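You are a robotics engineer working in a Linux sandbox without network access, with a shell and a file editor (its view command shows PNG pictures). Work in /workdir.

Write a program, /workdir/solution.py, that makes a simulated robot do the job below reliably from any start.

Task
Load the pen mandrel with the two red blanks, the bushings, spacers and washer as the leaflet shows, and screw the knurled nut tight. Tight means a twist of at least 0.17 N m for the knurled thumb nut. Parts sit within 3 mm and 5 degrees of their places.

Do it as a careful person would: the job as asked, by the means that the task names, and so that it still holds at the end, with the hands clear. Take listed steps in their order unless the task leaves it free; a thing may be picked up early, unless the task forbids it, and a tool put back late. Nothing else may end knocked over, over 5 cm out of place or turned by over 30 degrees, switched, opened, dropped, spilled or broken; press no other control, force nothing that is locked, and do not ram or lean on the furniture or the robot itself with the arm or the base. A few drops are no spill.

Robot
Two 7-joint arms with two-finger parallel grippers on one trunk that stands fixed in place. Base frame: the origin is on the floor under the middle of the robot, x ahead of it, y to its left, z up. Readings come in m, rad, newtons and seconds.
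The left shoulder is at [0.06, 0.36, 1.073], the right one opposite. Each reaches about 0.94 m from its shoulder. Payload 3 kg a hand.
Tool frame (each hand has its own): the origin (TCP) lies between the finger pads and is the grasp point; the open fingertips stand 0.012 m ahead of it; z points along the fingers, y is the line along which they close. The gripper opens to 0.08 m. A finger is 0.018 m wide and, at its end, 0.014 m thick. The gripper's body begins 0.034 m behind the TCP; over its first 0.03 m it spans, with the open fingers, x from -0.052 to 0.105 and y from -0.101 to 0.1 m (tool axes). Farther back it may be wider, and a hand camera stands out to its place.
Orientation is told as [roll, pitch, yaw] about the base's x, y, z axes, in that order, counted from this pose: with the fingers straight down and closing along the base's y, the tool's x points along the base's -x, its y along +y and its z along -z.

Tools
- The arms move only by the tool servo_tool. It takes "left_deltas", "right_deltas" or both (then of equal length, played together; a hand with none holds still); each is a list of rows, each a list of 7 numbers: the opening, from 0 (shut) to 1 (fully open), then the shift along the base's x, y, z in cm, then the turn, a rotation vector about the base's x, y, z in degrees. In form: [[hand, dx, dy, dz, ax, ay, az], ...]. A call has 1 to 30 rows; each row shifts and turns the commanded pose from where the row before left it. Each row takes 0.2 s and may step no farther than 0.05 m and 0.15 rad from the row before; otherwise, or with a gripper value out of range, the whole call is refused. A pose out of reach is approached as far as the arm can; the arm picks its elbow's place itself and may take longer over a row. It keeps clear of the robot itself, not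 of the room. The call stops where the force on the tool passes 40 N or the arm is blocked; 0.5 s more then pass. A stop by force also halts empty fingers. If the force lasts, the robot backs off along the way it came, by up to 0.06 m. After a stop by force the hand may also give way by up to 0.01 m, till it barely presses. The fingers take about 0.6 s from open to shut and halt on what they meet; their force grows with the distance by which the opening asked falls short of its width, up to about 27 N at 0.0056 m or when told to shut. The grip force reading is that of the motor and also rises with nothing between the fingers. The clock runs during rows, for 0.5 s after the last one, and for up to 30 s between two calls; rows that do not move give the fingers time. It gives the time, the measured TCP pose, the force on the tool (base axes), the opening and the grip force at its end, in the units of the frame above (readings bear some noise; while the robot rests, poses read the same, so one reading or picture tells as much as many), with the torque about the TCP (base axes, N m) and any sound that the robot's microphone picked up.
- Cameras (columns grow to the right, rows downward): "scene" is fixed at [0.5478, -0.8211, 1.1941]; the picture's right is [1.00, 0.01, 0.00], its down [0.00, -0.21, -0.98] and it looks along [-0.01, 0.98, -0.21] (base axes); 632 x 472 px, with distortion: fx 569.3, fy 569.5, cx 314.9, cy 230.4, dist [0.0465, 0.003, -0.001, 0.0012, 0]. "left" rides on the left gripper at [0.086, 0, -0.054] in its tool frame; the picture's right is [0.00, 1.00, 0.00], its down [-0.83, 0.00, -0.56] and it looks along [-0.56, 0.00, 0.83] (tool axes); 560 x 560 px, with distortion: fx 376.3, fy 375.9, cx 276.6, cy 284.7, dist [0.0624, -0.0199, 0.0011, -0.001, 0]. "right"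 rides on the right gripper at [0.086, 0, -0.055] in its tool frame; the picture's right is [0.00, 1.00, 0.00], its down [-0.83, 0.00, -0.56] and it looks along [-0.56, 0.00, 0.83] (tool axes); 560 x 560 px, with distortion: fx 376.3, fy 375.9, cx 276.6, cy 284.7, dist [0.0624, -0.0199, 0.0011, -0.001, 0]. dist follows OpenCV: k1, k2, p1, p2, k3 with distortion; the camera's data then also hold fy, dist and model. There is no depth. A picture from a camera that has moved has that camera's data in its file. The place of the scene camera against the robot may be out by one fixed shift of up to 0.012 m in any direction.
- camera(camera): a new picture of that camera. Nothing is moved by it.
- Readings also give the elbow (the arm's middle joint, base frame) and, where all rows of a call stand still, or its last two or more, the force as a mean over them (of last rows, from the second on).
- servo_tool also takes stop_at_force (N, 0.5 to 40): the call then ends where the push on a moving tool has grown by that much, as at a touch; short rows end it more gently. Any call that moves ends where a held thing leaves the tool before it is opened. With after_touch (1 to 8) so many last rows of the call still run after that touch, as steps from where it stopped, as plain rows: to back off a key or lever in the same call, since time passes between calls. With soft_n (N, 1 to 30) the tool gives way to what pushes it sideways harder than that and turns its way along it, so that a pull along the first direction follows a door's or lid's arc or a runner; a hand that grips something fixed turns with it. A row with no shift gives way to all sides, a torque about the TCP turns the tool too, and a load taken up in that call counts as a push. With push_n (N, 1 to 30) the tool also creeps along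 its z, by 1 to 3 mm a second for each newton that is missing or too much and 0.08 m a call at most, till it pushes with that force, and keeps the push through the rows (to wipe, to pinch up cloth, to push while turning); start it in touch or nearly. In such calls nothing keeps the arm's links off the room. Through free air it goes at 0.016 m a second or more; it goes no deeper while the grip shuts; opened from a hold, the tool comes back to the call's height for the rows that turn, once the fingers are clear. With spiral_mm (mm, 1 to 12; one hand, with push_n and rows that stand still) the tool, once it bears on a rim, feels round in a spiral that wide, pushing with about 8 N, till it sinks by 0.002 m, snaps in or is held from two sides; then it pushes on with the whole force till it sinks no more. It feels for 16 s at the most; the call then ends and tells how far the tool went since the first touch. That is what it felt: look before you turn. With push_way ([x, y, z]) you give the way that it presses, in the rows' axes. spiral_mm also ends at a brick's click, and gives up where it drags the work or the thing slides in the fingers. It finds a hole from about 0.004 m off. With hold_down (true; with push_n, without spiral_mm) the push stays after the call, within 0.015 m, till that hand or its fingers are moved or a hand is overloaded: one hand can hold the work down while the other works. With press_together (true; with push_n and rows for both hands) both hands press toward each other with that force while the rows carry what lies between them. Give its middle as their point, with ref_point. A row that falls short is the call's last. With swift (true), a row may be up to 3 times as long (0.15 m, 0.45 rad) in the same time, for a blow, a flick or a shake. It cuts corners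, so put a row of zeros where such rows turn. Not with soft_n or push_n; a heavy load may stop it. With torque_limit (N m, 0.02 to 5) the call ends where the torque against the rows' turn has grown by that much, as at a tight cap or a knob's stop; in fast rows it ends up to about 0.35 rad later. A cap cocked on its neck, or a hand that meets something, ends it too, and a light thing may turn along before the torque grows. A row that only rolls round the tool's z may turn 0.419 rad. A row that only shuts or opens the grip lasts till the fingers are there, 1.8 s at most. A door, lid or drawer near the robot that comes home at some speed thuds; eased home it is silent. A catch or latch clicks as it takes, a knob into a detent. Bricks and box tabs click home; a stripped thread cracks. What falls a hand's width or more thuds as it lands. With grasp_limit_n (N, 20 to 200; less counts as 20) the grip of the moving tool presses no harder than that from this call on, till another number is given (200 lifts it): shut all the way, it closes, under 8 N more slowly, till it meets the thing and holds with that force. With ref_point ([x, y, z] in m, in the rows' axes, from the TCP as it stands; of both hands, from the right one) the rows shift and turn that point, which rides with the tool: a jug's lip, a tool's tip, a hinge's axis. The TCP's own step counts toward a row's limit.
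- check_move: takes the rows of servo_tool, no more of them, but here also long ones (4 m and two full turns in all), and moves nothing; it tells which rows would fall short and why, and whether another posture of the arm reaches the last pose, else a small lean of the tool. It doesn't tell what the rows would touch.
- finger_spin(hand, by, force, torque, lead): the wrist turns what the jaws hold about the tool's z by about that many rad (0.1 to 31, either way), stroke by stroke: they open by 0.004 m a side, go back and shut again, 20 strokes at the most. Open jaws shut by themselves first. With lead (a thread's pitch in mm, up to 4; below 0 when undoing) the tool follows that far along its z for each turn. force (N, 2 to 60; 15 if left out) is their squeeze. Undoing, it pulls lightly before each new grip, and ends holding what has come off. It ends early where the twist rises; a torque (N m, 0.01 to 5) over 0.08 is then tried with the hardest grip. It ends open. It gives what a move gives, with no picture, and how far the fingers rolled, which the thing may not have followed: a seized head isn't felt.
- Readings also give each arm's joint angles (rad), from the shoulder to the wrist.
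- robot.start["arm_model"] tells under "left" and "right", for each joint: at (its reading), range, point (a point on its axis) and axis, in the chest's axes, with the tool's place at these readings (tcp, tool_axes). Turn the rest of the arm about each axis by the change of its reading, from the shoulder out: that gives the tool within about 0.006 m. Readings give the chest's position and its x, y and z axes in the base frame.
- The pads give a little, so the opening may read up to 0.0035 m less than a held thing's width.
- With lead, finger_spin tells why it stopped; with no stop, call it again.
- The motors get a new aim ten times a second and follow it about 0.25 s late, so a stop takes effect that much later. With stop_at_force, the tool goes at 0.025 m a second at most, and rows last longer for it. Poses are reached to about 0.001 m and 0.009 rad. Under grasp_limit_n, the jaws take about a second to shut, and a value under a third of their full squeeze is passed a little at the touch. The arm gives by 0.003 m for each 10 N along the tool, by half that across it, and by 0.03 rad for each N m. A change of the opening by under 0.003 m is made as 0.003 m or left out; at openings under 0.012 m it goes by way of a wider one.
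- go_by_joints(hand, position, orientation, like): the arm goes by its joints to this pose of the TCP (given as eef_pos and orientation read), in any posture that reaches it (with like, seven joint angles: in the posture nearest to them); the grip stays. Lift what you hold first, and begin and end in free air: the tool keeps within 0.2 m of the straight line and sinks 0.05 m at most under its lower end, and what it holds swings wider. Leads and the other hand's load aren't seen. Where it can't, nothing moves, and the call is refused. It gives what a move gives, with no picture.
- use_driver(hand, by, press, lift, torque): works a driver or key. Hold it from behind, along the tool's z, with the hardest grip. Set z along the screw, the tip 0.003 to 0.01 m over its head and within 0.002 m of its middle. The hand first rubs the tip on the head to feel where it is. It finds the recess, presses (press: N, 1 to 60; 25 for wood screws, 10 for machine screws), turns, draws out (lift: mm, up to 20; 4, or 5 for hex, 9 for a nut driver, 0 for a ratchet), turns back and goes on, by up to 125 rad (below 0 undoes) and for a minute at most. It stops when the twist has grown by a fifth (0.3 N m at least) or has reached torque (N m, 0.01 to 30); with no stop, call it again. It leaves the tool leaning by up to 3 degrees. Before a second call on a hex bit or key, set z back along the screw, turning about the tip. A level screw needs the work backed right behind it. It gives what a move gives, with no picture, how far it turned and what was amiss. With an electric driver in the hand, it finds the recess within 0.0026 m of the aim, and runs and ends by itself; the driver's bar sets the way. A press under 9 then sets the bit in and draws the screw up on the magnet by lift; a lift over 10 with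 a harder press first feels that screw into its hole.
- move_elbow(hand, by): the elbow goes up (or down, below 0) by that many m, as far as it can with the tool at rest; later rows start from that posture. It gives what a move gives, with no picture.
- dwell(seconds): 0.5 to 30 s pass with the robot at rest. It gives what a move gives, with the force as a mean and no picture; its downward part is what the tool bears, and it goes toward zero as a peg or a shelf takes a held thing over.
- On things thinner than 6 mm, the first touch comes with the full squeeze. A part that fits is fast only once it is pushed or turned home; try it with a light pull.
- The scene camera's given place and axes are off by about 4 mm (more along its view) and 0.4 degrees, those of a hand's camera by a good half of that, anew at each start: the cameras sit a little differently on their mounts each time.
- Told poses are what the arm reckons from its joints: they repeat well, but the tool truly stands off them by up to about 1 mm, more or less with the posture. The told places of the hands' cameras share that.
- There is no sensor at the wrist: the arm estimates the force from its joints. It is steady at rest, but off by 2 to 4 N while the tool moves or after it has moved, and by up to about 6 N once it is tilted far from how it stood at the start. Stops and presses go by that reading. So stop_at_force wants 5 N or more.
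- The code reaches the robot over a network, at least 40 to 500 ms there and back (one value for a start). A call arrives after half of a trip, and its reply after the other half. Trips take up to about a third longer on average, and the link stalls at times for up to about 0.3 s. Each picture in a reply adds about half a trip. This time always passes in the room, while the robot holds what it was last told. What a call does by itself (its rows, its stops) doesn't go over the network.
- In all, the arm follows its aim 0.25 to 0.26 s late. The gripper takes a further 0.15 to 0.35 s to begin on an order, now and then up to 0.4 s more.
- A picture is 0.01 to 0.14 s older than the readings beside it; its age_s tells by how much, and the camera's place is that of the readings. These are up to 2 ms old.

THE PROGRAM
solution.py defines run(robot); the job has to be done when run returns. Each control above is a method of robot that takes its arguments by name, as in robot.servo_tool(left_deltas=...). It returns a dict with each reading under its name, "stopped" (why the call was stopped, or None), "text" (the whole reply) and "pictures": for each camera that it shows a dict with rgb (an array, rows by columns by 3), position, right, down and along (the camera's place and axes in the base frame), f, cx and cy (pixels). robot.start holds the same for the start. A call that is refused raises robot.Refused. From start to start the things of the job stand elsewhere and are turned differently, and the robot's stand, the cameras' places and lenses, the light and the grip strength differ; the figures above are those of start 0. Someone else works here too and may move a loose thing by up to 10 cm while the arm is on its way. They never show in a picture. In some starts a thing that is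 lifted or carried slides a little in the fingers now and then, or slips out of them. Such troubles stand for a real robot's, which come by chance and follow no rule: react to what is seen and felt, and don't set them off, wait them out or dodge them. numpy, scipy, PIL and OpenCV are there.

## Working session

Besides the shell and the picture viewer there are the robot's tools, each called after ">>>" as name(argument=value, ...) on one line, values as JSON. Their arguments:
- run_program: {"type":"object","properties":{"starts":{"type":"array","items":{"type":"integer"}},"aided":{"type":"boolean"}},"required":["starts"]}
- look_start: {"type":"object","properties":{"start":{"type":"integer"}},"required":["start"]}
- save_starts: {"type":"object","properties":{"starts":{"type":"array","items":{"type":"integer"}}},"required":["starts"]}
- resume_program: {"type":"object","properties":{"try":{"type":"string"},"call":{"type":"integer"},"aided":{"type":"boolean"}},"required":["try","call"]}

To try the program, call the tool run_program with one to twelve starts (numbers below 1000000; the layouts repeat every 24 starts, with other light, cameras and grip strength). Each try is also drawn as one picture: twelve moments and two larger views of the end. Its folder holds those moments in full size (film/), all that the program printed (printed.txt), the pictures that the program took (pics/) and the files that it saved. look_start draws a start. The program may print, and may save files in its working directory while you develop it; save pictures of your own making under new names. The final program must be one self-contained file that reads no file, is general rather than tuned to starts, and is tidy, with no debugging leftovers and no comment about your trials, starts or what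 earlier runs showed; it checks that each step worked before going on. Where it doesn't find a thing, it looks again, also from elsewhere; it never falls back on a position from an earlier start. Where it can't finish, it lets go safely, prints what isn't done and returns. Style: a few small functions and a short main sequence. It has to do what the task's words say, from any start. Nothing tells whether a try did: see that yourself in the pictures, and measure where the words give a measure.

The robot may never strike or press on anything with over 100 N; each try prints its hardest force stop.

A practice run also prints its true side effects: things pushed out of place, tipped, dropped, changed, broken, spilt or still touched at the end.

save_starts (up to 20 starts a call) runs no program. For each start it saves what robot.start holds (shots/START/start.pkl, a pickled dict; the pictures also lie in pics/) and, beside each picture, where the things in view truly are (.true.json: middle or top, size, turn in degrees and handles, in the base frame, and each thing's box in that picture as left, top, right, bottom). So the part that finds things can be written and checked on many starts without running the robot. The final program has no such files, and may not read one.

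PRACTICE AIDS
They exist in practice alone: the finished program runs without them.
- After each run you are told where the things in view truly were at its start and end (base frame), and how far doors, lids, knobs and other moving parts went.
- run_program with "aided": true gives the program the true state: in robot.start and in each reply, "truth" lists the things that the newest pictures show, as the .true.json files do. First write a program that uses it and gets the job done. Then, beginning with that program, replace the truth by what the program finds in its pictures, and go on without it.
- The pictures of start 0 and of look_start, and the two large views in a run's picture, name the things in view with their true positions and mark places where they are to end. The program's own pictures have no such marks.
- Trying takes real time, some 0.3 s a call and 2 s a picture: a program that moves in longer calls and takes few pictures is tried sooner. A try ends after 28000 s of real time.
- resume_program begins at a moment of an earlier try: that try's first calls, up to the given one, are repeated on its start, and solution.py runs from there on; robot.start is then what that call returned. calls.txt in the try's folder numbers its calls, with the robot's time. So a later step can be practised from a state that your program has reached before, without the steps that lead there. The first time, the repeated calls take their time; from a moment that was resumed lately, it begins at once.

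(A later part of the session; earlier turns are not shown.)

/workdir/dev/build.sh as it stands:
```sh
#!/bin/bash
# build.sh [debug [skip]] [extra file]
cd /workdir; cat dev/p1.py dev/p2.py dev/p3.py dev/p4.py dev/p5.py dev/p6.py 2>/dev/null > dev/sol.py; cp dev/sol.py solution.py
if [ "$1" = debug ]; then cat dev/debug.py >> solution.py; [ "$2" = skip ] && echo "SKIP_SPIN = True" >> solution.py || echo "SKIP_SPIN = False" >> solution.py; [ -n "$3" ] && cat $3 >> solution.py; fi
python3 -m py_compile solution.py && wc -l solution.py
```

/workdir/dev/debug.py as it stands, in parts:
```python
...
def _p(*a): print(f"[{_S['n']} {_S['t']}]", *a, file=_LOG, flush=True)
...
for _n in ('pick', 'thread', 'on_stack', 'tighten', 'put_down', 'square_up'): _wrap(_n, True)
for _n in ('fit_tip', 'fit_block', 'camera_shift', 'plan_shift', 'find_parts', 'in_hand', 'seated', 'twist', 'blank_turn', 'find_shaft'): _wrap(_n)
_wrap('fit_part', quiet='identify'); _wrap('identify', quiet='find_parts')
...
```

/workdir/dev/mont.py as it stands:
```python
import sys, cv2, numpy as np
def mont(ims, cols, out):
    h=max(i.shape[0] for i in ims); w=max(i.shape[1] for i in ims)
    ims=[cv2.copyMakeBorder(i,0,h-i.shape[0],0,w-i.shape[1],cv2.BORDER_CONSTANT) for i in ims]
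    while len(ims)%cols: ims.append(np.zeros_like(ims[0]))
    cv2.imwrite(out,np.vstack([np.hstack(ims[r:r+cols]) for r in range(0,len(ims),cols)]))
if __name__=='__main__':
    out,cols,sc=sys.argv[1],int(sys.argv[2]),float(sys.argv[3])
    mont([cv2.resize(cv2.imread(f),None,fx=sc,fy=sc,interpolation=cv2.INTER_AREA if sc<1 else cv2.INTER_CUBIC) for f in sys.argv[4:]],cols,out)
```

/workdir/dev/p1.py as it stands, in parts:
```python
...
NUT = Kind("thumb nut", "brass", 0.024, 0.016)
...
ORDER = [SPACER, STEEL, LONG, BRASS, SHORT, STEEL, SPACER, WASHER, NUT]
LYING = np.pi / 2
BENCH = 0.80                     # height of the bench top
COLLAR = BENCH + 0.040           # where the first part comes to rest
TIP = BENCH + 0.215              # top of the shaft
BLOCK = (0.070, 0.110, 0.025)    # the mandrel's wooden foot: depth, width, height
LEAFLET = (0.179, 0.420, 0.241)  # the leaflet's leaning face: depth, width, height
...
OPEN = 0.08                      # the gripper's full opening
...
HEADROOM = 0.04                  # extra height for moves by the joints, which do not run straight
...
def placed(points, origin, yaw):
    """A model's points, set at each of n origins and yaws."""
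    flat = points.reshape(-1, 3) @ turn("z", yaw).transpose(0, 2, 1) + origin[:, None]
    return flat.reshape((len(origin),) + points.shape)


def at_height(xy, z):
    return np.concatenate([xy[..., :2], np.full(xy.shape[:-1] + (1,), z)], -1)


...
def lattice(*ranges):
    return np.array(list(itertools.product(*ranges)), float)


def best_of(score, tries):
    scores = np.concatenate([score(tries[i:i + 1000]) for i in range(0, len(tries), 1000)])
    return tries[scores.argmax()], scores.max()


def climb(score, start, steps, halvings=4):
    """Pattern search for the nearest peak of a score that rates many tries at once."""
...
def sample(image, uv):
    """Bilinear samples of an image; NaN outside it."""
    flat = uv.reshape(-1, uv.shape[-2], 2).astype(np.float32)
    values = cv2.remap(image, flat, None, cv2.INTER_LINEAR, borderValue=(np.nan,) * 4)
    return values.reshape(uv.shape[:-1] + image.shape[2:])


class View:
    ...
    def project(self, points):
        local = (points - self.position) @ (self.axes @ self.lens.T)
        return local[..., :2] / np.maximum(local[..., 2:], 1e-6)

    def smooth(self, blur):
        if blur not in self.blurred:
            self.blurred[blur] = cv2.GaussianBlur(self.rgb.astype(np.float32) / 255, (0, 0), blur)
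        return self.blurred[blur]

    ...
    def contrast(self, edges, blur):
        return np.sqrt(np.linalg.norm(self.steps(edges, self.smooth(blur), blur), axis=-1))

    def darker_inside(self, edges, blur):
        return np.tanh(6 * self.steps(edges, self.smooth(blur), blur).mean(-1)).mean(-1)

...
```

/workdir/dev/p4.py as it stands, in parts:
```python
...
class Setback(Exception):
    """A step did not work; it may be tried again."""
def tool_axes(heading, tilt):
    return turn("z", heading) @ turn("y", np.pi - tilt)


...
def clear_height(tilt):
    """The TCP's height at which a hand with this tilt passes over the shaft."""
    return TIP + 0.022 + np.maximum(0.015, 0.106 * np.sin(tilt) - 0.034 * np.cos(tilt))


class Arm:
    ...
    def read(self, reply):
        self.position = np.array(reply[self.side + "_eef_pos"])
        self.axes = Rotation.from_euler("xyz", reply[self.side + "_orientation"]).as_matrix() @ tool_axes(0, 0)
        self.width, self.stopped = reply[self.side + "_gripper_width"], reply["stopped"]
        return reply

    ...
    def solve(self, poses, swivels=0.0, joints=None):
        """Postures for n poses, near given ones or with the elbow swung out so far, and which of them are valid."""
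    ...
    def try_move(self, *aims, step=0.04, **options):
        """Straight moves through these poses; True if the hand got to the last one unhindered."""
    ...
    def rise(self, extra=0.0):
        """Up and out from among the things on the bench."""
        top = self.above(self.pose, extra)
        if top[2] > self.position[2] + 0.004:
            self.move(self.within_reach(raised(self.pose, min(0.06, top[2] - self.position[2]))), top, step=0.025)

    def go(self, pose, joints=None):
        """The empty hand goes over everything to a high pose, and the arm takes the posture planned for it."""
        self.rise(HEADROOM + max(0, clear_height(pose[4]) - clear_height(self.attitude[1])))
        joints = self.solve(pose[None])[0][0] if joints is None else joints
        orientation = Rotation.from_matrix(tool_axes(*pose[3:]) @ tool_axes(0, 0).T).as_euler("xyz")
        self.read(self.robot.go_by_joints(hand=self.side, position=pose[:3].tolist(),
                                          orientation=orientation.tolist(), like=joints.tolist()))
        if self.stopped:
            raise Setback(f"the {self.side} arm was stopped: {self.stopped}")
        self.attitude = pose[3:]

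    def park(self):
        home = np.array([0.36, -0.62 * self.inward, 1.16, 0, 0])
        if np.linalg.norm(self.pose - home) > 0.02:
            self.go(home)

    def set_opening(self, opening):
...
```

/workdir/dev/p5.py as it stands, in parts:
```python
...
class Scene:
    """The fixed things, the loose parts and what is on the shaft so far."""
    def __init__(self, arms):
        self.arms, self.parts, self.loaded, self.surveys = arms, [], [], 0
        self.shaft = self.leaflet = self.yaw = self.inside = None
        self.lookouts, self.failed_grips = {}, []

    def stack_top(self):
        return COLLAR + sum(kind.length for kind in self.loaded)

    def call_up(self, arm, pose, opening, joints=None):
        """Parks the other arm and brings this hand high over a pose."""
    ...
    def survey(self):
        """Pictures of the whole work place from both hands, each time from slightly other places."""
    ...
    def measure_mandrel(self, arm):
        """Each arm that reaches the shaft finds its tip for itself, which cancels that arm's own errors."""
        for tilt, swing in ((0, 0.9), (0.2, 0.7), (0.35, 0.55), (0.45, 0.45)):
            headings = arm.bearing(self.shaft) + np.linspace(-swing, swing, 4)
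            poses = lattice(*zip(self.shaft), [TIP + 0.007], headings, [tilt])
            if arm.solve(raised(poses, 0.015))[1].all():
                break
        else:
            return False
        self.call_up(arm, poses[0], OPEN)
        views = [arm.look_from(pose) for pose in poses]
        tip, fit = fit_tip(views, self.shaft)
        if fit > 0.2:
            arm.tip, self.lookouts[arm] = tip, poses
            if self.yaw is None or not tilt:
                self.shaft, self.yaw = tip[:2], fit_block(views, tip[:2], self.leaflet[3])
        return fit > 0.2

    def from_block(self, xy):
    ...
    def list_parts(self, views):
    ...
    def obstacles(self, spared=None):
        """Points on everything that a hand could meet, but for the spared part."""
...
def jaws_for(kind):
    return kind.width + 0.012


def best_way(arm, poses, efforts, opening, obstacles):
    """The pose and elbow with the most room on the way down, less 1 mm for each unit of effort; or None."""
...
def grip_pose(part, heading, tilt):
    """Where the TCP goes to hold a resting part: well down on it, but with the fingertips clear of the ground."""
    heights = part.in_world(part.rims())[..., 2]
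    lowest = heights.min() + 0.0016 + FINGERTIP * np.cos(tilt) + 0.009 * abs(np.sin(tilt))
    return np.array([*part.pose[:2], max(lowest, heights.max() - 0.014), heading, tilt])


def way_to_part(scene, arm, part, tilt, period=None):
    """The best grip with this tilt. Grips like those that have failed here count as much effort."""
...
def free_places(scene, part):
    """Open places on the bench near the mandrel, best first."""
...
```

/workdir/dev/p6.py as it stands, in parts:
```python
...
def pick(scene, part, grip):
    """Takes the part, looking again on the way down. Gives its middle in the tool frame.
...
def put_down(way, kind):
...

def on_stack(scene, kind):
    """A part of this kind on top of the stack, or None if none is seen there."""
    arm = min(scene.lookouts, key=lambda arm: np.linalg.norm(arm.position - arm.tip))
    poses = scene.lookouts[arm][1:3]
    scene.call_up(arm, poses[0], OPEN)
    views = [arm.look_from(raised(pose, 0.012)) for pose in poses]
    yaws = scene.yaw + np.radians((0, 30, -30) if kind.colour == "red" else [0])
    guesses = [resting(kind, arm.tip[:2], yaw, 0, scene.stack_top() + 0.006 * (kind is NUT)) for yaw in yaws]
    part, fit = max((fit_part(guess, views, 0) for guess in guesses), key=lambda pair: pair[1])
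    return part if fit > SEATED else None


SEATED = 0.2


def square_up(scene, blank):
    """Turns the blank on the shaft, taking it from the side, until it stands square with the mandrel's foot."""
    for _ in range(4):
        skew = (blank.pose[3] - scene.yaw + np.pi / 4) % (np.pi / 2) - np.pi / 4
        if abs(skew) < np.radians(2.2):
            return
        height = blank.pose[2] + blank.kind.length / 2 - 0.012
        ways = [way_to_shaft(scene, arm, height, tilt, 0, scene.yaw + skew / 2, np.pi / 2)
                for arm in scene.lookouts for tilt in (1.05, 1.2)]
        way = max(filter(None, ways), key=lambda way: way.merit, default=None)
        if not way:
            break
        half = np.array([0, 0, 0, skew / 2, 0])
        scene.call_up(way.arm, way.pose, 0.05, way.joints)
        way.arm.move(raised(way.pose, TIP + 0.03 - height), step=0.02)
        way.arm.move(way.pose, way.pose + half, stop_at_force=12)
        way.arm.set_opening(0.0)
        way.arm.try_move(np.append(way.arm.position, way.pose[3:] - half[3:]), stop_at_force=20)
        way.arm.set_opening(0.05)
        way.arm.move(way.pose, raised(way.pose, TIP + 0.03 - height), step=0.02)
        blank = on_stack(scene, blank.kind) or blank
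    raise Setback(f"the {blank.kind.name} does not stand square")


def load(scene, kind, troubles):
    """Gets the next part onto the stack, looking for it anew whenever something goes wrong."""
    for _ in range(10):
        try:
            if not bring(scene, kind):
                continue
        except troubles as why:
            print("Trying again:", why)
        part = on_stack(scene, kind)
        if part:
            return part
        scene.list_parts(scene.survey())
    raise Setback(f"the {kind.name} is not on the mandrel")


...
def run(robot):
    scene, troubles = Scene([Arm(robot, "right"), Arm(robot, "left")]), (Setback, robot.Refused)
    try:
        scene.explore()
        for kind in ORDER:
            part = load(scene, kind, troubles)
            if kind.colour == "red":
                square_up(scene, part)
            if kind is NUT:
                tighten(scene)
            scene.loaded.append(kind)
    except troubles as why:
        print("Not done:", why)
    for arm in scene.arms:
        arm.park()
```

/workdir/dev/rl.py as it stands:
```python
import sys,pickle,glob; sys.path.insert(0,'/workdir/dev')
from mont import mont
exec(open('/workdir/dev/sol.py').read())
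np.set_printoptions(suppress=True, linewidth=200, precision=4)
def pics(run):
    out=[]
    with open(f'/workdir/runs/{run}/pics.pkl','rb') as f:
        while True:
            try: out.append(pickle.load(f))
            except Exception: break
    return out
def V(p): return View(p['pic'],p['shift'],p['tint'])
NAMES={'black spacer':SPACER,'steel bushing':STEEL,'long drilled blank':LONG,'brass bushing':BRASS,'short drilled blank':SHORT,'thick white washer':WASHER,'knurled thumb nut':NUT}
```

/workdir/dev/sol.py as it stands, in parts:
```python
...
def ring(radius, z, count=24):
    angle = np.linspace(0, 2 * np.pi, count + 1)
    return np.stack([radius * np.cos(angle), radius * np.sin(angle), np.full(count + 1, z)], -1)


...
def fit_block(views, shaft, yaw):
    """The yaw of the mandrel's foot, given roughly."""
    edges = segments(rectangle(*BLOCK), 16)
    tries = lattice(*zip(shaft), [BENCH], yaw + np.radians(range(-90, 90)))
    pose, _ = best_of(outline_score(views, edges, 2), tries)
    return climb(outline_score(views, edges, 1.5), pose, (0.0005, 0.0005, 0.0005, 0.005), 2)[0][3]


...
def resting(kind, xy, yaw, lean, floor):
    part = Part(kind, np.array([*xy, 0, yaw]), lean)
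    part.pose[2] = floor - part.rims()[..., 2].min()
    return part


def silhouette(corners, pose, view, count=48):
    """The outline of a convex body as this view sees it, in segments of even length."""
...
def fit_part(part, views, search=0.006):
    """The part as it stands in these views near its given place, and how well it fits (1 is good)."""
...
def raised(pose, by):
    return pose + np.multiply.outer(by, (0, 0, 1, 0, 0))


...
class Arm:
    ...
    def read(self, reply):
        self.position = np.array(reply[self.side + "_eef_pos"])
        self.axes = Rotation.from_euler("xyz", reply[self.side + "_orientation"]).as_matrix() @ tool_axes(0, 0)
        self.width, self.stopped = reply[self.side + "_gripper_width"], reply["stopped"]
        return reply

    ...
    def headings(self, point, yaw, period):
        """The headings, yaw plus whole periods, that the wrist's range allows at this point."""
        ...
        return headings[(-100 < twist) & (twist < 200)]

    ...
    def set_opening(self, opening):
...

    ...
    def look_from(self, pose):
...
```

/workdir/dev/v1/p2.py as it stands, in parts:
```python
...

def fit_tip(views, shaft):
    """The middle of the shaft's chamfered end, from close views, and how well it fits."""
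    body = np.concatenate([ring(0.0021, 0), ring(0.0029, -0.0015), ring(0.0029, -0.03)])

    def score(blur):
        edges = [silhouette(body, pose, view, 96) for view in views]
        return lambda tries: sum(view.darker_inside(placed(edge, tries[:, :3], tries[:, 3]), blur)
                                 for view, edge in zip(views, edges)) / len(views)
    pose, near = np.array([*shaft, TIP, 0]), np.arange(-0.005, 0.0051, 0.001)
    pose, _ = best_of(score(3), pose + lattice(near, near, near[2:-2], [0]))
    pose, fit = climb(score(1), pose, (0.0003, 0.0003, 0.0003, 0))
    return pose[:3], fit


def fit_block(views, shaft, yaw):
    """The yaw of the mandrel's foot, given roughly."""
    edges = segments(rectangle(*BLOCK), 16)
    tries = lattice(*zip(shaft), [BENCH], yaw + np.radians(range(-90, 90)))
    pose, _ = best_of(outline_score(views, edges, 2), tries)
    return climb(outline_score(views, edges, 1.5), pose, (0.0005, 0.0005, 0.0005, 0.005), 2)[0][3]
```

```bash
cd /workdir && grep -h "fit_tip" runs/011*/dbg.txt; python3 - <<'EOF'
exec(open('dev/rl.py').read())
ims=[]
P=pics('011_start3')
for i in range(8,16):
    p=P[i]; v=V(p); tip=[q['tip'] for q in P if q['side']==p['side'] and q['tip'] is not None][0]
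    u=v.project(tip).round().astype(int); im=cv2.resize(v.rgb[u[1]-110:u[1]+30,u[0]-25:u[0]+25],None,fx=3,fy=3,interpolation=cv2.INTER_CUBIC)[...,::-1].copy()
    for e in silhouette(np.concatenate([ring(0.0021, 0), ring(0.0029, -0.0015), ring(0.0029, -0.03)]),np.append(tip,0),v)[:,0]:
        cv2.circle(im,tuple(((v.project(e+tip)-u+(25,110)+.5)*3).astype(int).tolist()),1,(0,0,255),-1)
    ims.append(im)
mont(ims,8,'tmp/a.png')
EOF
```

```text
[29 40.2]   fit_tip = ([0.5302 0.1068 1.015 ] 0.624)
[40 57.2]   fit_tip = ([0.5312 0.1059 1.0145] 0.569)
[29 37.8]   fit_tip = ([0.6013 0.0356 1.0154] 0.553)
[40 53.1]   fit_tip = ([0.6012 0.0357 1.0144] 0.564)
[29 42.5]   fit_tip = ([0.7498 0.0996 1.0154] 0.549)
[40 58.4]   fit_tip = ([0.7503 0.1007 1.0118] 0.325)
```

View /workdir/tmp/a.png

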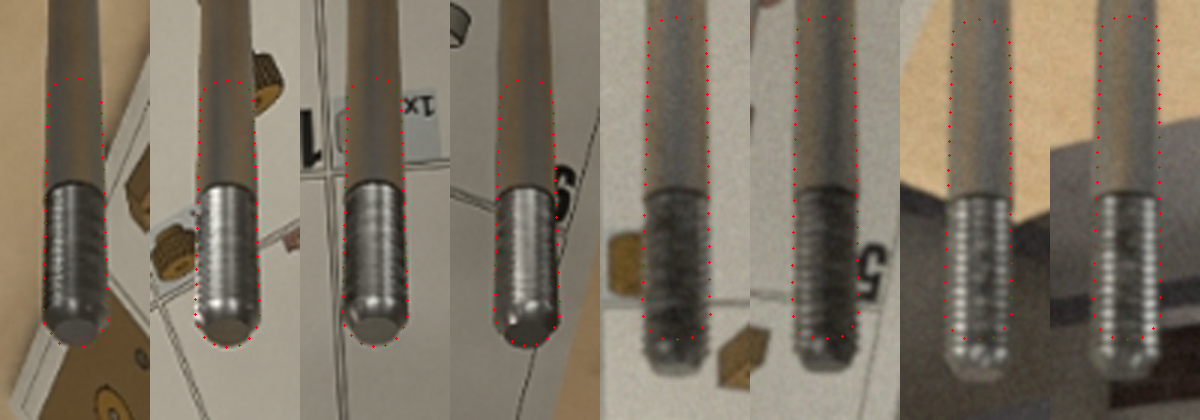

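```bash
cd /workdir && python3 - <<'EOF'
s=open('dev/p2.py').read()
a=s.index("def fit_tip"); b=s.index("def fit_block")
s=s[:a]+'''def fit_tip(views, shaft):
    """The middle of the shaft's chamfered end, from close views, and how well it fits."""
    body = np.concatenate([ring(0.0021, 0), ring(0.0029, -0.0015), ring(0.0029, -0.045)])

    def score(blur):
        edges = [silhouette(body, pose, view, 96) for view in views]

        def rate(tries):
            outlines = [(view, placed(edge, tries[:, :3], tries[:, 3])) for view, edge in zip(views, edges)]
            return np.mean([0.3 * view.darker_inside(outline, blur) + view.contrast(outline, blur).mean(-1)
                            for view, outline in outlines], 0)
        return rate
    pose, near = np.array([*shaft, TIP, 0]), np.arange(-0.005, 0.0051, 0.001)
    pose, _ = best_of(score(3), pose + lattice(near, near, [0], [0]))
    pose, fit = climb(score(1), pose, (0.0003, 0.0003, 0.0003, 0))
    return at_height(pose, TIP), fit


'''+s[b:]
open('dev/p2.py','w').write(s)
EOF
dev/build.sh debug skip; cat > dev/t_stack.py <<'EOF'
exec(open('dev/rl.py').read())
def stack_views(run):
    P=pics(run); out=[]; level=0
    Q=[p for p in P if p['tag'].startswith('on_stack') and p['pos'][2]<1.06 and p['tip'] is not None and np.linalg.norm(p['pos'][:2]-p['tip'][:2])<0.01]
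    for a,b in zip(Q[::2],Q[1::2]):
        zs=[t['foot_top_z'][1] for t in (a['truth']+b['truth']) if t['name'] in NAMES and np.linalg.norm(a['tip'][:2]-t['centre'][:2])<0.004]
        top=max(zs,default=COLLAR); n=int(np.argmin(abs(COLLAR+np.cumsum([0]+[k.length for k in ORDER])-top)))
        out.append((n,[V(a),V(b)],a['tip']))
    return out
if __name__=='__main__':
  for run in sorted(glob.glob('runs/00[89]_*')+glob.glob('runs/011*')):
    P=pics(run[5:]); o=[]
    for k in (8,12):
        if P[k]['pos'][2]<1.03:
            tip=[q['tip'] for q in P if q['side']==P[k]['side'] and q['tip'] is not None]
            t,f=fit_tip([V(p) for p in P[k:k+4]],P[k]['pos'][:2]); o.append(f"{t[:2]} {((t-tip[0])*1000)[:2].round(1) if tip else ''} {f:.2f}")
    print(run,*o)
  for run in sorted(glob.glob('runs/011*')):
    pos=[];neg=[]
    for n,vs,tip in stack_views(run[5:])[:10]:
        for m,o in ((n-1,pos),(n,neg)):
            if 0<=m<9:
                k=ORDER[m]; g=resting(k,tip[:2],np.pi/4*(run[-1]!='3'),0,COLLAR+sum(x.length for x in ORDER[:m])+0.006*(k is NUT)); o.append(f"{m}:{fit_part(g,vs,0)[1]:.2f}")
    print(run,'pos',*pos,'\n   neg',*neg)
  ims=[]
  for run in ('011_start1','011_start2','011_start3'):
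    for n,vs,tip in {x[0]:x for x in stack_views(run)}.values():
        ims.append(cv2.resize(vs[0].rgb[130:400,245:315],None,fx=1.8,fy=1.8,interpolation=cv2.INTER_CUBIC)[...,::-1])
  mont(ims[:18],9,'tmp/a.png')
EOF
python3 dev/t_stack.py
```

```text
1082 solution.py
runs/008_start0 [0.6012 0.0354] [-0.  0.] 0.55 [0.6009 0.0352] [ 0. -0.] 0.53
runs/008_start1 [0.5302 0.1062]  0.68 [0.5311 0.1061] [0.2 0.1] 0.65
runs/008_start4 [0.6718 0.0354] [ 0.  -0.1] 0.62 [0.6711 0.0354] [0. 0.] 0.66
runs/009_start1 [0.5303 0.1064] [0. 0.] 0.65 [0.5311 0.1058] [0.3 0.1] 0.66
runs/009_start10 [ 0.5656 -0.0703] [0. 0.] 0.67 [ 0.5666 -0.0706] [0. 0.] 0.62
runs/009_start3 [0.7495 0.0995] [-0. -0.] 0.61
runs/009_start5 [0.5657 0.0706] [0.  0.1] 0.54 [0.5661 0.0706] [ 0. -0.] 0.63
runs/009_start6 [0.637 0.001] [-0. -0.] 0.60 [0.6365 0.0001] [-0. -0.] 0.59
runs/009_start7 [0.5304 0.106 ] [ 0.1 -0. ] 0.68 [0.5306 0.1055] [ 0. -0.] 0.54
runs/009_start8 [0.6368 0.0714] [0. 0.] 0.62 [0.6365 0.0714] [0.3 0.2] 0.59
runs/009_start9 [0.5304 0.0351] [0. 0.] 0.55 [0.5302 0.0351] [ 0. -0.] 0.53
runs/011_start1 [0.5302 0.1068] [0. 0.] 0.68 [0.5314 0.106 ] [0.3 0.1] 0.65
runs/011_start2 [0.6013 0.0356]  0.60 [0.6013 0.0357] [0. 0.] 0.62
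runs/011_start3 [0.7498 0.0996] [ 0. -0.] 0.63 [0.7506 0.1007] [0.2 0. ] 0.52
runs/011_start1 pos 0:0.26 1:0.92 2:1.03 2:1.03 3:0.95 4:0.94 5:0.64 6:0.37 7:0.42 8:1.21 
   neg 1:0.10 2:0.11 3:0.13 3:0.13 4:0.10 5:0.11 6:0.16 7:0.27 8:0.09
runs/011_start2 pos 0:0.24 1:0.87 2:1.04 3:0.95 4:0.88 5:0.61 6:0.27 7:0.39 8:1.17 
   neg 1:0.10 2:0.10 3:0.13 4:0.11 5:0.41 6:0.15 7:0.25 8:0.08
runs/011_start3 pos 0:0.27 1:0.92 2:1.02 3:0.98 4:0.93 5:0.72 6:0.87 7:0.38 7:0.26 7:0.29 
   neg 1:0.40 2:0.10 3:0.12 4:0.10 5:0.41 6:0.18 7:0.19 8:0.08 8:0.08 8:0.10
```

View /workdir/tmp/a.png

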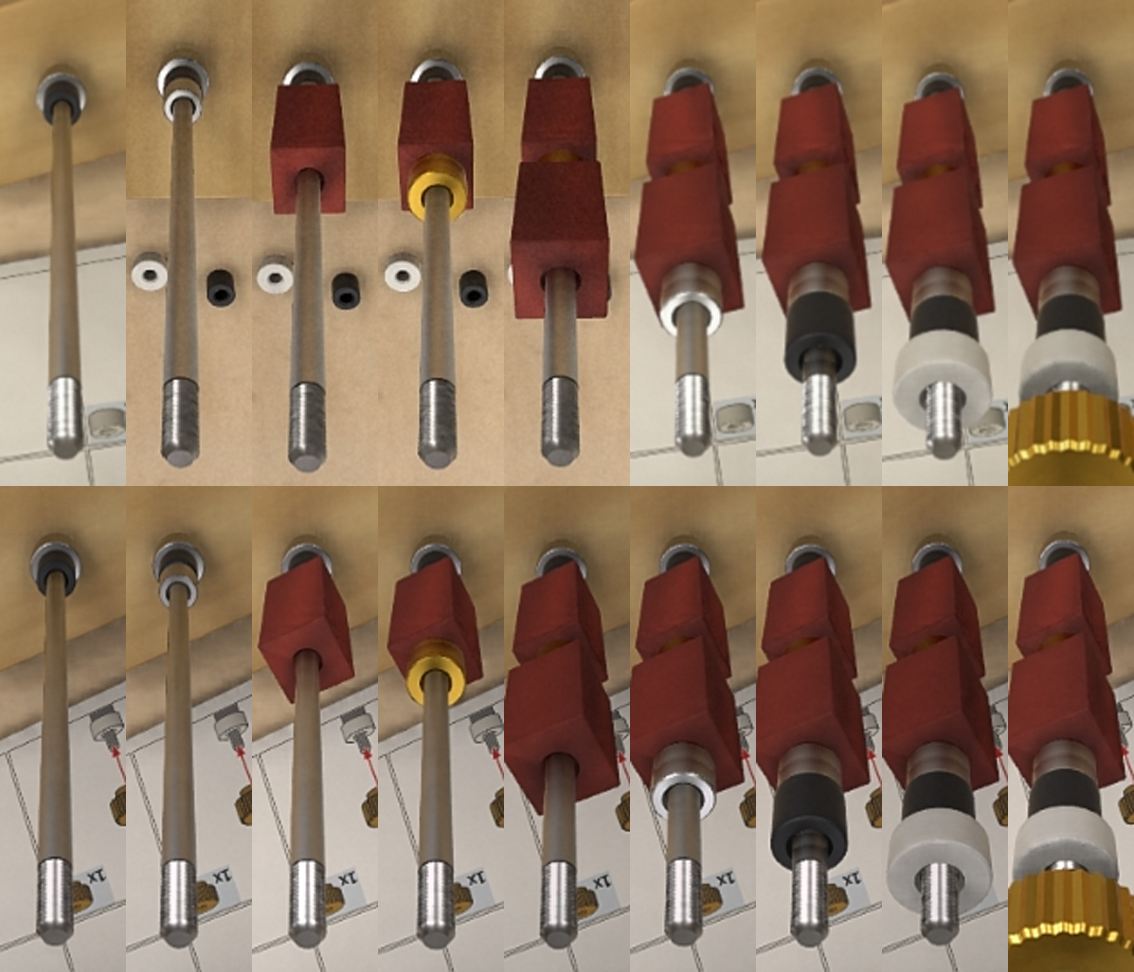

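```bash
cd /workdir && python3 - <<'EOF'
s=open('dev/p6.py').read()
a=s.index("def on_stack"); b=s.index("def square_up")
s=s[:a]+'''def on_stack(scene, kind):
    """Whether the place of the next part on the shaft looks otherwise than it did while it was empty."""
    floor = scene.stack_top() + (NUT_RUN if kind is NUT else 0)
    body = np.concatenate([ring(0.42 * kind.width, floor + share * kind.length) for share in (0.2, 0.45, 0.7, 0.95)])
    body[:, :2] += scene.watcher.tip[:2]
    before, after = (np.log([sample(view.smooth(1), view.project(body)) + 0.05 for view in views])
                     for views in (scene.stack_before, scene.look_at_stack()))
    return change(before, after) > 0.25


def change(before, after):
    return np.linalg.norm(after - before, axis=-1).mean()


def skew_of_blank(scene, kind):
    """How far the top blank is turned from square with the mandrel's foot, in the newest views of the stack."""
    guesses = [resting(kind, scene.watcher.tip[:2], scene.yaw + off, 0, scene.stack_top()) for off in (0, 0.5, -0.5)]
    blank, _ = max((fit_part(guess, scene.stack_now, 0) for guess in guesses), key=lambda pair: pair[1])
    return (blank.pose[3] - scene.yaw + np.pi / 4) % (np.pi / 2) - np.pi / 4


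'''+s[b:]
s=s.replace("def square_up(scene, blank):","def square_up(scene, kind):")
s=s.replace("        skew = (blank.pose[3] - scene.yaw + np.pi / 4) % (np.pi / 2) - np.pi / 4\n","        skew = skew_of_blank(scene, kind)\n")
s=s.replace("height = blank.pose[2] + blank.kind.length / 2 - 0.012","height = scene.stack_top() + kind.length - 0.012")
s=s.replace("        blank = on_stack(scene, blank.kind) or blank\n","        scene.look_at_stack()\n").replace("{blank.kind.name} does","{kind.name} does")
s=s.replace("""        part = on_stack(scene, kind)
        if part:
            return part
""","""        if on_stack(scene, kind):
            return
""")
s=s.replace("part = load(scene, kind, troubles)","load(scene, kind, troubles)").replace("square_up(scene, part)","square_up(scene, kind)")
s=s.replace("""    for _ in range(10):
        try:""","""    scene.stack_before = scene.stack_now
    for _ in range(10):
        try:""")
open('dev/p6.py','w').write(s)
s=open('dev/p5.py').read()
s=s.replace("""        self.lookouts, self.failed_grips = {}, []
""","""        self.lookouts, self.failed_grips = {}, []
        self.watcher = self.stack_before = self.stack_now = None
""")
s=s.replace("""        if fit > 0.2:
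            arm.tip, self.lookouts[arm] = tip, poses
            if self.yaw is None or not tilt:
                self.shaft, self.yaw = tip[:2], fit_block(views, tip[:2], self.leaflet[3])
        return fit > 0.2
""","""        if fit > 0.3:
            arm.tip, self.lookouts[arm] = tip, poses[1:3]
            if self.watcher is None or not tilt:
                self.watcher, self.stack_now = arm, views[1:3]
                self.shaft, self.yaw = tip[:2], fit_block(views, tip[:2], self.leaflet[3])
        return fit > 0.3

    def look_at_stack(self):
        \"\"\"Two views down along the shaft, always from the same poses.\"\"\"
        poses = self.lookouts[self.watcher]
        self.call_up(self.watcher, poses[0], OPEN)
        self.stack_now = [self.watcher.look_from(pose) for pose in poses]
        return self.stack_now
""")
open('dev/p5.py','w').write(s)
s=open('dev/p1.py').read()
s=s.replace("BLOCK = (","NUT_RUN = 0.006                  # from where the nut meets the thread down to the full stack\nBLOCK = (")
open('dev/p1.py','w').write(s)
s=open('dev/debug.py').read()
s=s.replace("'in_hand', 'seated', 'twist', 'blank_turn'","'change', 'skew_of_blank', 'in_hand'")
open('dev/debug.py','w').write(s)
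EOF
cat > dev/x_lay.py <<'EOF'

_explore = Scene.explore
def _ex(self):
    _explore(self)
    rng = np.random.default_rng(int(self.shaft.sum() * 1e6))
    for part in list(self.parts):
        done = False
        for arm in sorted(self.arms, key=lambda a: np.linalg.norm(a.shoulder - part.pose[:3])):
            grip = way_to_part(self, arm, part, np.radians(22))
            if not grip: continue
            places = free_places(self, part)[:25]; rng.shuffle(places)
            for xy in places:
                there = resting(part.kind, xy, 0, LYING, BENCH)
                hs = arm.headings(xy, rng.uniform(0, 1), np.pi / 9)
                goal = best_way(arm, np.array([raised(grip_pose(there, h, -0.95), 0.008) for h in hs]), rng.uniform(0, 30, len(hs)), jaws_for(part.kind), self.obstacles(part))
                if goal:
                    try:
                        if pick(self, part, grip) is not None:
                            put_down(goal, part.kind); there.pose[3] = goal.pose[3]; self.parts.append(there)
                    except Setback: arm.set_opening(0.04)
                    done = True; break
            if done: break
    _S['tag'] = 'laid'; _p('LAID')
    self.list_parts(self.survey())
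Scene.explore = _ex
EOF
dev/build.sh debug skip dev/x_lay.py
```

```text
1123 solution.py
```

>>> run_program(starts=[2,6], aided=true)

```text
start 2: the program ran to its end; ended at 136 s after 71 calls; force stops 0; side effects: mandrel middle is still touched; picture: runs/012_start2/film.png
truly, at the start (base frame, m): black spacer middle [0.667, -0.019, 0.807], turned 100.0 degrees; steel bushing middle [0.5, 0.079, 0.806], turned 109.0 degrees; long drilled blank middle [0.521, 0.159, 0.826], turned 95.0 degrees; brass bushing middle [0.821, -0.172, 0.806], turned -173.0 degrees; short drilled blank middle [0.682, -0.08, 0.819], turned 28.0 degrees; steel bushing middle [0.43, 0.112, 0.806], turned 75.0 degrees; black spacer middle [0.783, -0.144, 0.807], turned -29.0 degrees; thick white washer middle [0.744, -0.063, 0.804], turned -143.0 degrees; knurled thumb nut middle [0.543, -0.014, 0.808], turned -107.0 degrees; mandrel leaflet middle [0.775, 0.126, 0.923], turned -42.0 degrees
truly, at the end (base frame, m): black spacer middle [0.667, -0.019, 0.807], turned 100.0 degrees; steel bushing middle [0.5, 0.079, 0.806], turned 109.0 degrees; long drilled blank middle [0.521, 0.159, 0.826], turned 95.0 degrees; brass bushing middle [0.355, -0.62, 1.149], turned 179.0 degrees; short drilled blank middle [0.682, -0.08, 0.819], turned 28.0 degrees; steel bushing middle [0.43, 0.112, 0.806], turned 75.0 degrees; black spacer middle [0.783, -0.144, 0.807], turned -29.0 degrees; thick white washer middle [0.744, -0.063, 0.804], turned -143.0 degrees; knurled thumb nut middle [0.393, 0.181, 0.813], turned 84.0 degrees
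Not done: it found no way there; nothing moved

start 6: the program ran to its end; ended at 191 s after 90 calls; force stops 0; side effects: mandrel washer is still touched; picture: runs/012_start6/film.png
truly, at the start (base frame, m): black spacer middle [0.806, -0.267, 0.807], turned -76.0 degrees; steel bushing middle [0.584, 0.26, 0.806], turned -174.0 degrees; long drilled blank middle [0.574, 0.087, 0.826], turned 10.0 degrees; brass bushing middle [0.751, -0.134, 0.806], turned -138.0 degrees; short drilled blank middle [0.448, 0.129, 0.819], turned -172.0 degrees; steel bushing middle [0.521, 0.066, 0.806], turned 43.0 degrees; black spacer middle [0.802, -0.102, 0.807], turned 40.0 degrees; thick white washer middle [0.74, -0.19, 0.804], turned 13.0 degrees; knurled thumb nut middle [0.65, -0.126, 0.808], turned -52.0 degrees
truly, at the end (base frame, m): black spacer middle [0.806, -0.267, 0.807], turned -76.0 degrees; steel bushing middle [0.564, 0.188, 0.806], turned 104.0 degrees; long drilled blank middle [0.574, 0.087, 0.826], turned 10.0 degrees; brass bushing middle [0.751, -0.134, 0.806], turned -138.0 degrees; short drilled blank middle [0.448, 0.129, 0.819], turned -172.0 degrees; steel bushing middle [0.521, 0.066, 0.806], turned 43.0 degrees; black spacer middle [0.802, -0.102, 0.807], turned 40.0 degrees; thick white washer middle [0.356, -0.62, 1.149], turned -7.0 degrees; knurled thumb nut middle [0.769, -0.189, 0.813], turned 66.0 degrees
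Not done: it found no way there; nothing moved
```

```bash
cd /workdir && python3 - <<'EOF'
s=open('dev/p4.py').read()
a=s.index("    def go(self"); b=s.index("    def park")
s=s[:a]+'''    def go(self, pose, joints=None):
        """Over the top of everything to a high pose, where the arm then takes the posture planned for it."""
        self.rise(HEADROOM + max(0, clear_height(pose[4]) - clear_height(self.attitude[1])))
        self.try_move(pose)
        joints = self.solve(pose[None])[0][0] if joints is None else joints
        orientation = Rotation.from_matrix(tool_axes(*pose[3:]) @ tool_axes(0, 0).T).as_euler("xyz")
        stages = int(np.abs(joints - self.joints).max() / 0.7 + 0.9)
        for like in np.linspace(self.joints, joints, stages + 1)[1:]:
            if not self.stopped:
                self.read(self.robot.go_by_joints(hand=self.side, position=pose[:3].tolist(),
                                                  orientation=orientation.tolist(), like=like.tolist()))
                self.attitude = pose[3:]
        if self.stopped:
            raise Setback(f"the {self.side} arm was stopped: {self.stopped}")

'''+s[b:]
s=s.replace("""        self.width, self.stopped = reply[self.side + "_gripper_width"], reply["stopped"]
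""","""        self.joints = np.array(reply[self.side + "_joint angles"])
        self.width, self.stopped = reply[self.side + "_gripper_width"], reply["stopped"]
""")
open('dev/p4.py','w').write(s)
s=open('dev/x_lay.py').read()
s=s.replace("except Setback: arm","except (Setback, arm.robot.Refused) as e: _p('LAY', e); arm")
open('dev/x_lay.py','w').write(s)
EOF
dev/build.sh debug skip dev/x_lay.py
```

```text
1128 solution.py
```

>>> run_program(starts=[2,6], aided=true)

```text
start 2: the program ran to its end; ended at 1106 s after 558 calls; force stops 0; side effects: mandrel spacer on the floor; mandrel washer on the floor; picture: runs/013_start2/film.png
truly, at the start (base frame, m): black spacer middle [0.667, -0.019, 0.807], turned 100.0 degrees; steel bushing middle [0.5, 0.079, 0.806], turned 109.0 degrees; long drilled blank middle [0.521, 0.159, 0.826], turned 95.0 degrees; brass bushing middle [0.821, -0.172, 0.806], turned -173.0 degrees; short drilled blank middle [0.682, -0.08, 0.819], turned 28.0 degrees; steel bushing middle [0.43, 0.112, 0.806], turned 75.0 degrees; black spacer middle [0.783, -0.144, 0.807], turned -29.0 degrees; thick white washer middle [0.744, -0.063, 0.804], turned -143.0 degrees; knurled thumb nut middle [0.543, -0.014, 0.808], turned -107.0 degrees; mandrel leaflet middle [0.775, 0.126, 0.923], turned -42.0 degrees
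truly, at the end (base frame, m): 
Trying again: no hand has room to take the black spacer
Trying again: no hand has room to take the black spacer
Trying again: no hand has room to take the black spacer
Trying again: no hand has room to take the black spacer
Trying again: no hand has room to take the black spacer
Trying again: no hand has room to take the black spacer
Trying again: no hand has room to take the black spacer
Trying again: no hand has room to take the black spacer
Trying again: no hand has room to take the black spacer
Trying again: no hand has room to take the black spacer
Not done: the black spacer is not on the mandrel

start 6: the program ran to its end; ended at 841 s after 337 calls; force stops 0; side effects: mandrel bushing on the floor; mandrel spacer on the floor; picture: runs/013_start6/film.png
truly, at the start (base frame, m): black spacer middle [0.806, -0.267, 0.807], turned -76.0 degrees; steel bushing middle [0.584, 0.26, 0.806], turned -174.0 degrees; long drilled blank middle [0.574, 0.087, 0.826], turned 10.0 degrees; brass bushing middle [0.751, -0.134, 0.806], turned -138.0 degrees; short drilled blank middle [0.448, 0.129, 0.819], turned -172.0 degrees; steel bushing middle [0.521, 0.066, 0.806], turned 43.0 degrees; black spacer middle [0.802, -0.102, 0.807], turned 40.0 degrees; thick white washer middle [0.74, -0.19, 0.804], turned 13.0 degrees; knurled thumb nut middle [0.65, -0.126, 0.808], turned -52.0 degrees
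truly, at the end (base frame, m): black spacer middle [0.7, -0.155, 0.806], turned 161.0 degrees; long drilled blank middle [0.61, 0.171, 0.81], turned 79.0 degrees; brass bushing middle [0.779, -0.128, 0.807], turned 70.0 degrees; short drilled blank middle [0.55, 0.152, 0.81], turned -61.0 degrees; steel bushing middle [0.476, 0.211, 0.806], turned -81.0 degrees; thick white washer middle [0.832, -0.177, 0.808], turned -1.0 degrees; knurled thumb nut middle [0.671, -0.104, 0.813], turned -148.0 degrees
truly, parts that move: start button slides from 0 (shut) to 4 (open) mm: -0 at the start, -0 to -0 on the way, -0 at the end; direction switch turns from 0 (shut) to 80 (open) degrees: 0 at the start, 0 to 0 on the way, 0 at the end
Not done: the black spacer is not on the mandrel
```

```bash
cd /workdir && python3 - <<'EOF'
exec(open('dev/rl.py').read())
ims=[]
for run in ('013_start2','013_start6'):
    P=pics(run); T={}
    times={int(l.split()[0]):float(l.split()[1]) for l in open(f'runs/{run}/calls.txt')}
    for p in P:
        for t in p['truth'] or []:
            if t['name'] in NAMES and t['tilt']>5:
                o=T.setdefault(t['name'],[]); 
                if all(np.linalg.norm(np.subtract(t['centre'],c))>0.003 for _,c,_ in o): o.append((round(times[p['n']]),t['centre'],t['tilt']))
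    for k,v in T.items(): print(run,k,v[:7])
    L=[p for p in P if p['tag']=='laid']
    ims+=[V(L[i]).rgb[...,::-1] for i in (1,4)]
mont(ims,2,'tmp/a.png')
EOF
grep -A22 LAID runs/013_start6/dbg.txt | cut -c1-900; grep -A2 LAID runs/013_start2/dbg.txt | cut -c1-900
```

```text
013_start2 knurled thumb nut [(149, [0.711, -0.128, 0.813], 90), (360, [0.693, -0.145, 0.813], 90)]
013_start2 brass bushing [(209, [0.79, -0.154, 0.806], 180)]
013_start2 thick white washer [(209, [-0.261, -1.282, 0.008], 90)]
013_start2 long drilled blank [(307, [0.476, 0.302, 0.81], 90)]
013_start2 short drilled blank [(360, [0.767, -0.108, 0.81], 90)]
013_start2 black spacer [(535, [0.654, 0.055, 0.806], 90)]
013_start2 steel bushing [(535, [0.707, -0.079, 0.806], 180), (535, [0.432, 0.153, 0.806], 90)]
013_start6 knurled thumb nut [(161, [0.671, -0.104, 0.813], 90)]
013_start6 steel bushing [(207, [0.745, 0.367, 0.006], 90), (543, [0.476, 0.211, 0.806], 180)]
013_start6 brass bushing [(238, [0.779, -0.128, 0.807], 90)]
013_start6 thick white washer [(289, [0.832, -0.177, 0.808], 90)]
013_start6 black spacer [(345, [0.7, -0.155, 0.806], 90)]
013_start6 long drilled blank [(393, [0.61, 0.171, 0.81], 90)]
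013_start6 short drilled blank [(451, [0.55, 0.152, 0.81], 90)]
[221 521.1] LAID
[251 573.1]   fit_part = (<long blank [0.545  0.1488 0.826 ] 27.2 lean 0> 0.451)
[251 573.1]   fit_part = (<long blank [0.545  0.1488 0.826 ] 27.4 lean 0> 0.451)
[251 573.1]   fit_part = (<long blank [0.5449 0.1488 0.826 ] 27.5 lean 0> 0.452)
[251 573.1]   fit_part = (<long blank [0.545  0.1494 0.81  ] 29.2 lean 90> 0.611)
[251 573.1]   fit_part = (<long blank [0.5451 0.1495 0.81  ] 29.6 lean 90> 0.603)
[251 573.1]   fit_part = (<long blank [0.5451 0.1494 0.81  ] 29.5 lean 90> 0.606)
[251 573.1]   fit_part = (<long blank [0.5566 0.1558 0.81  ] 29.6 lean 90> 0.585)
[251 573.1]   fit_part = (<long blank [0.5494 0.1407 0.81  ] 126.0 lean 90> 0.204)
[251 573.1]   fit_part = (<long blank [0.5566 0.1559 0.81  ] 209.7 lean 90> 0.592)
[251 573.1]   fit_part = (<short blank [0.5443 0.1486 0.819 ] 27.5 lean 0> 0.465)
[251 573.1]   fit_part = (<short blank [0.55   0.1522 0.819 ] 29.9 lean 0> 0.429)
[251 573.1]   fit_part = (<short blank [0.5442 0.1486 0.819 ] 27.2 lean 0> 0.463)
[251 573.1]   fit_part = (<short blank [0.5508 0.1526 0.81  ] 29.7 lean 90> 0.874)
[251 573.1]   fit_part = (<short blank [0.5509 0.1526 0.81  ] 29.6 lean 90> 0.875)
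[251 573.1]   fit_part = (<short blank [0.5508 0.1526 0.81  ] 29.5 lean 90> 0.875)
[251 573.1]   fit_part = (<short blank [0.5397 0.1566 0.81  ] 117.8 lean 90> 0.402)
[251 573.1]   fit_part = (<short blank [0.5454 0.1463 0.81  ] 124.7 lean 90> 0.244)
[251 573.1]   fit_part = (<short blank [0.5509 0.1526 0.81  ] 209.6 lean 90> 0.877)
[251 573.1]   fit_part = (<long blank [0.6101 0.167  0.826 ] -12.0 lean 0> 0.383)
[251 573.1]   fit_part = (<long blank [0.6102 0.167  0.826 ] -11.5 lean 0> 0.383)
[251 573.1]   fit_part = (<long blank [0.61  0.167 0.826] 77.3 lean 0> 0.383)
[251 573.1]   fit_part = (<long blank [0.6111 0.1718 0.81  ] 78.4 lean 90> 0.926)
[209 474.4] LAID
[234 508.9]   fit_part = (<long blank [ 0.7585 -0.11    0.826 ] -0.4 lean 0> 0.496)
[234 508.9]   fit_part = (<long blank [ 0.7584 -0.1099  0.826 ] -0.9 lean 0> 0.493)
```

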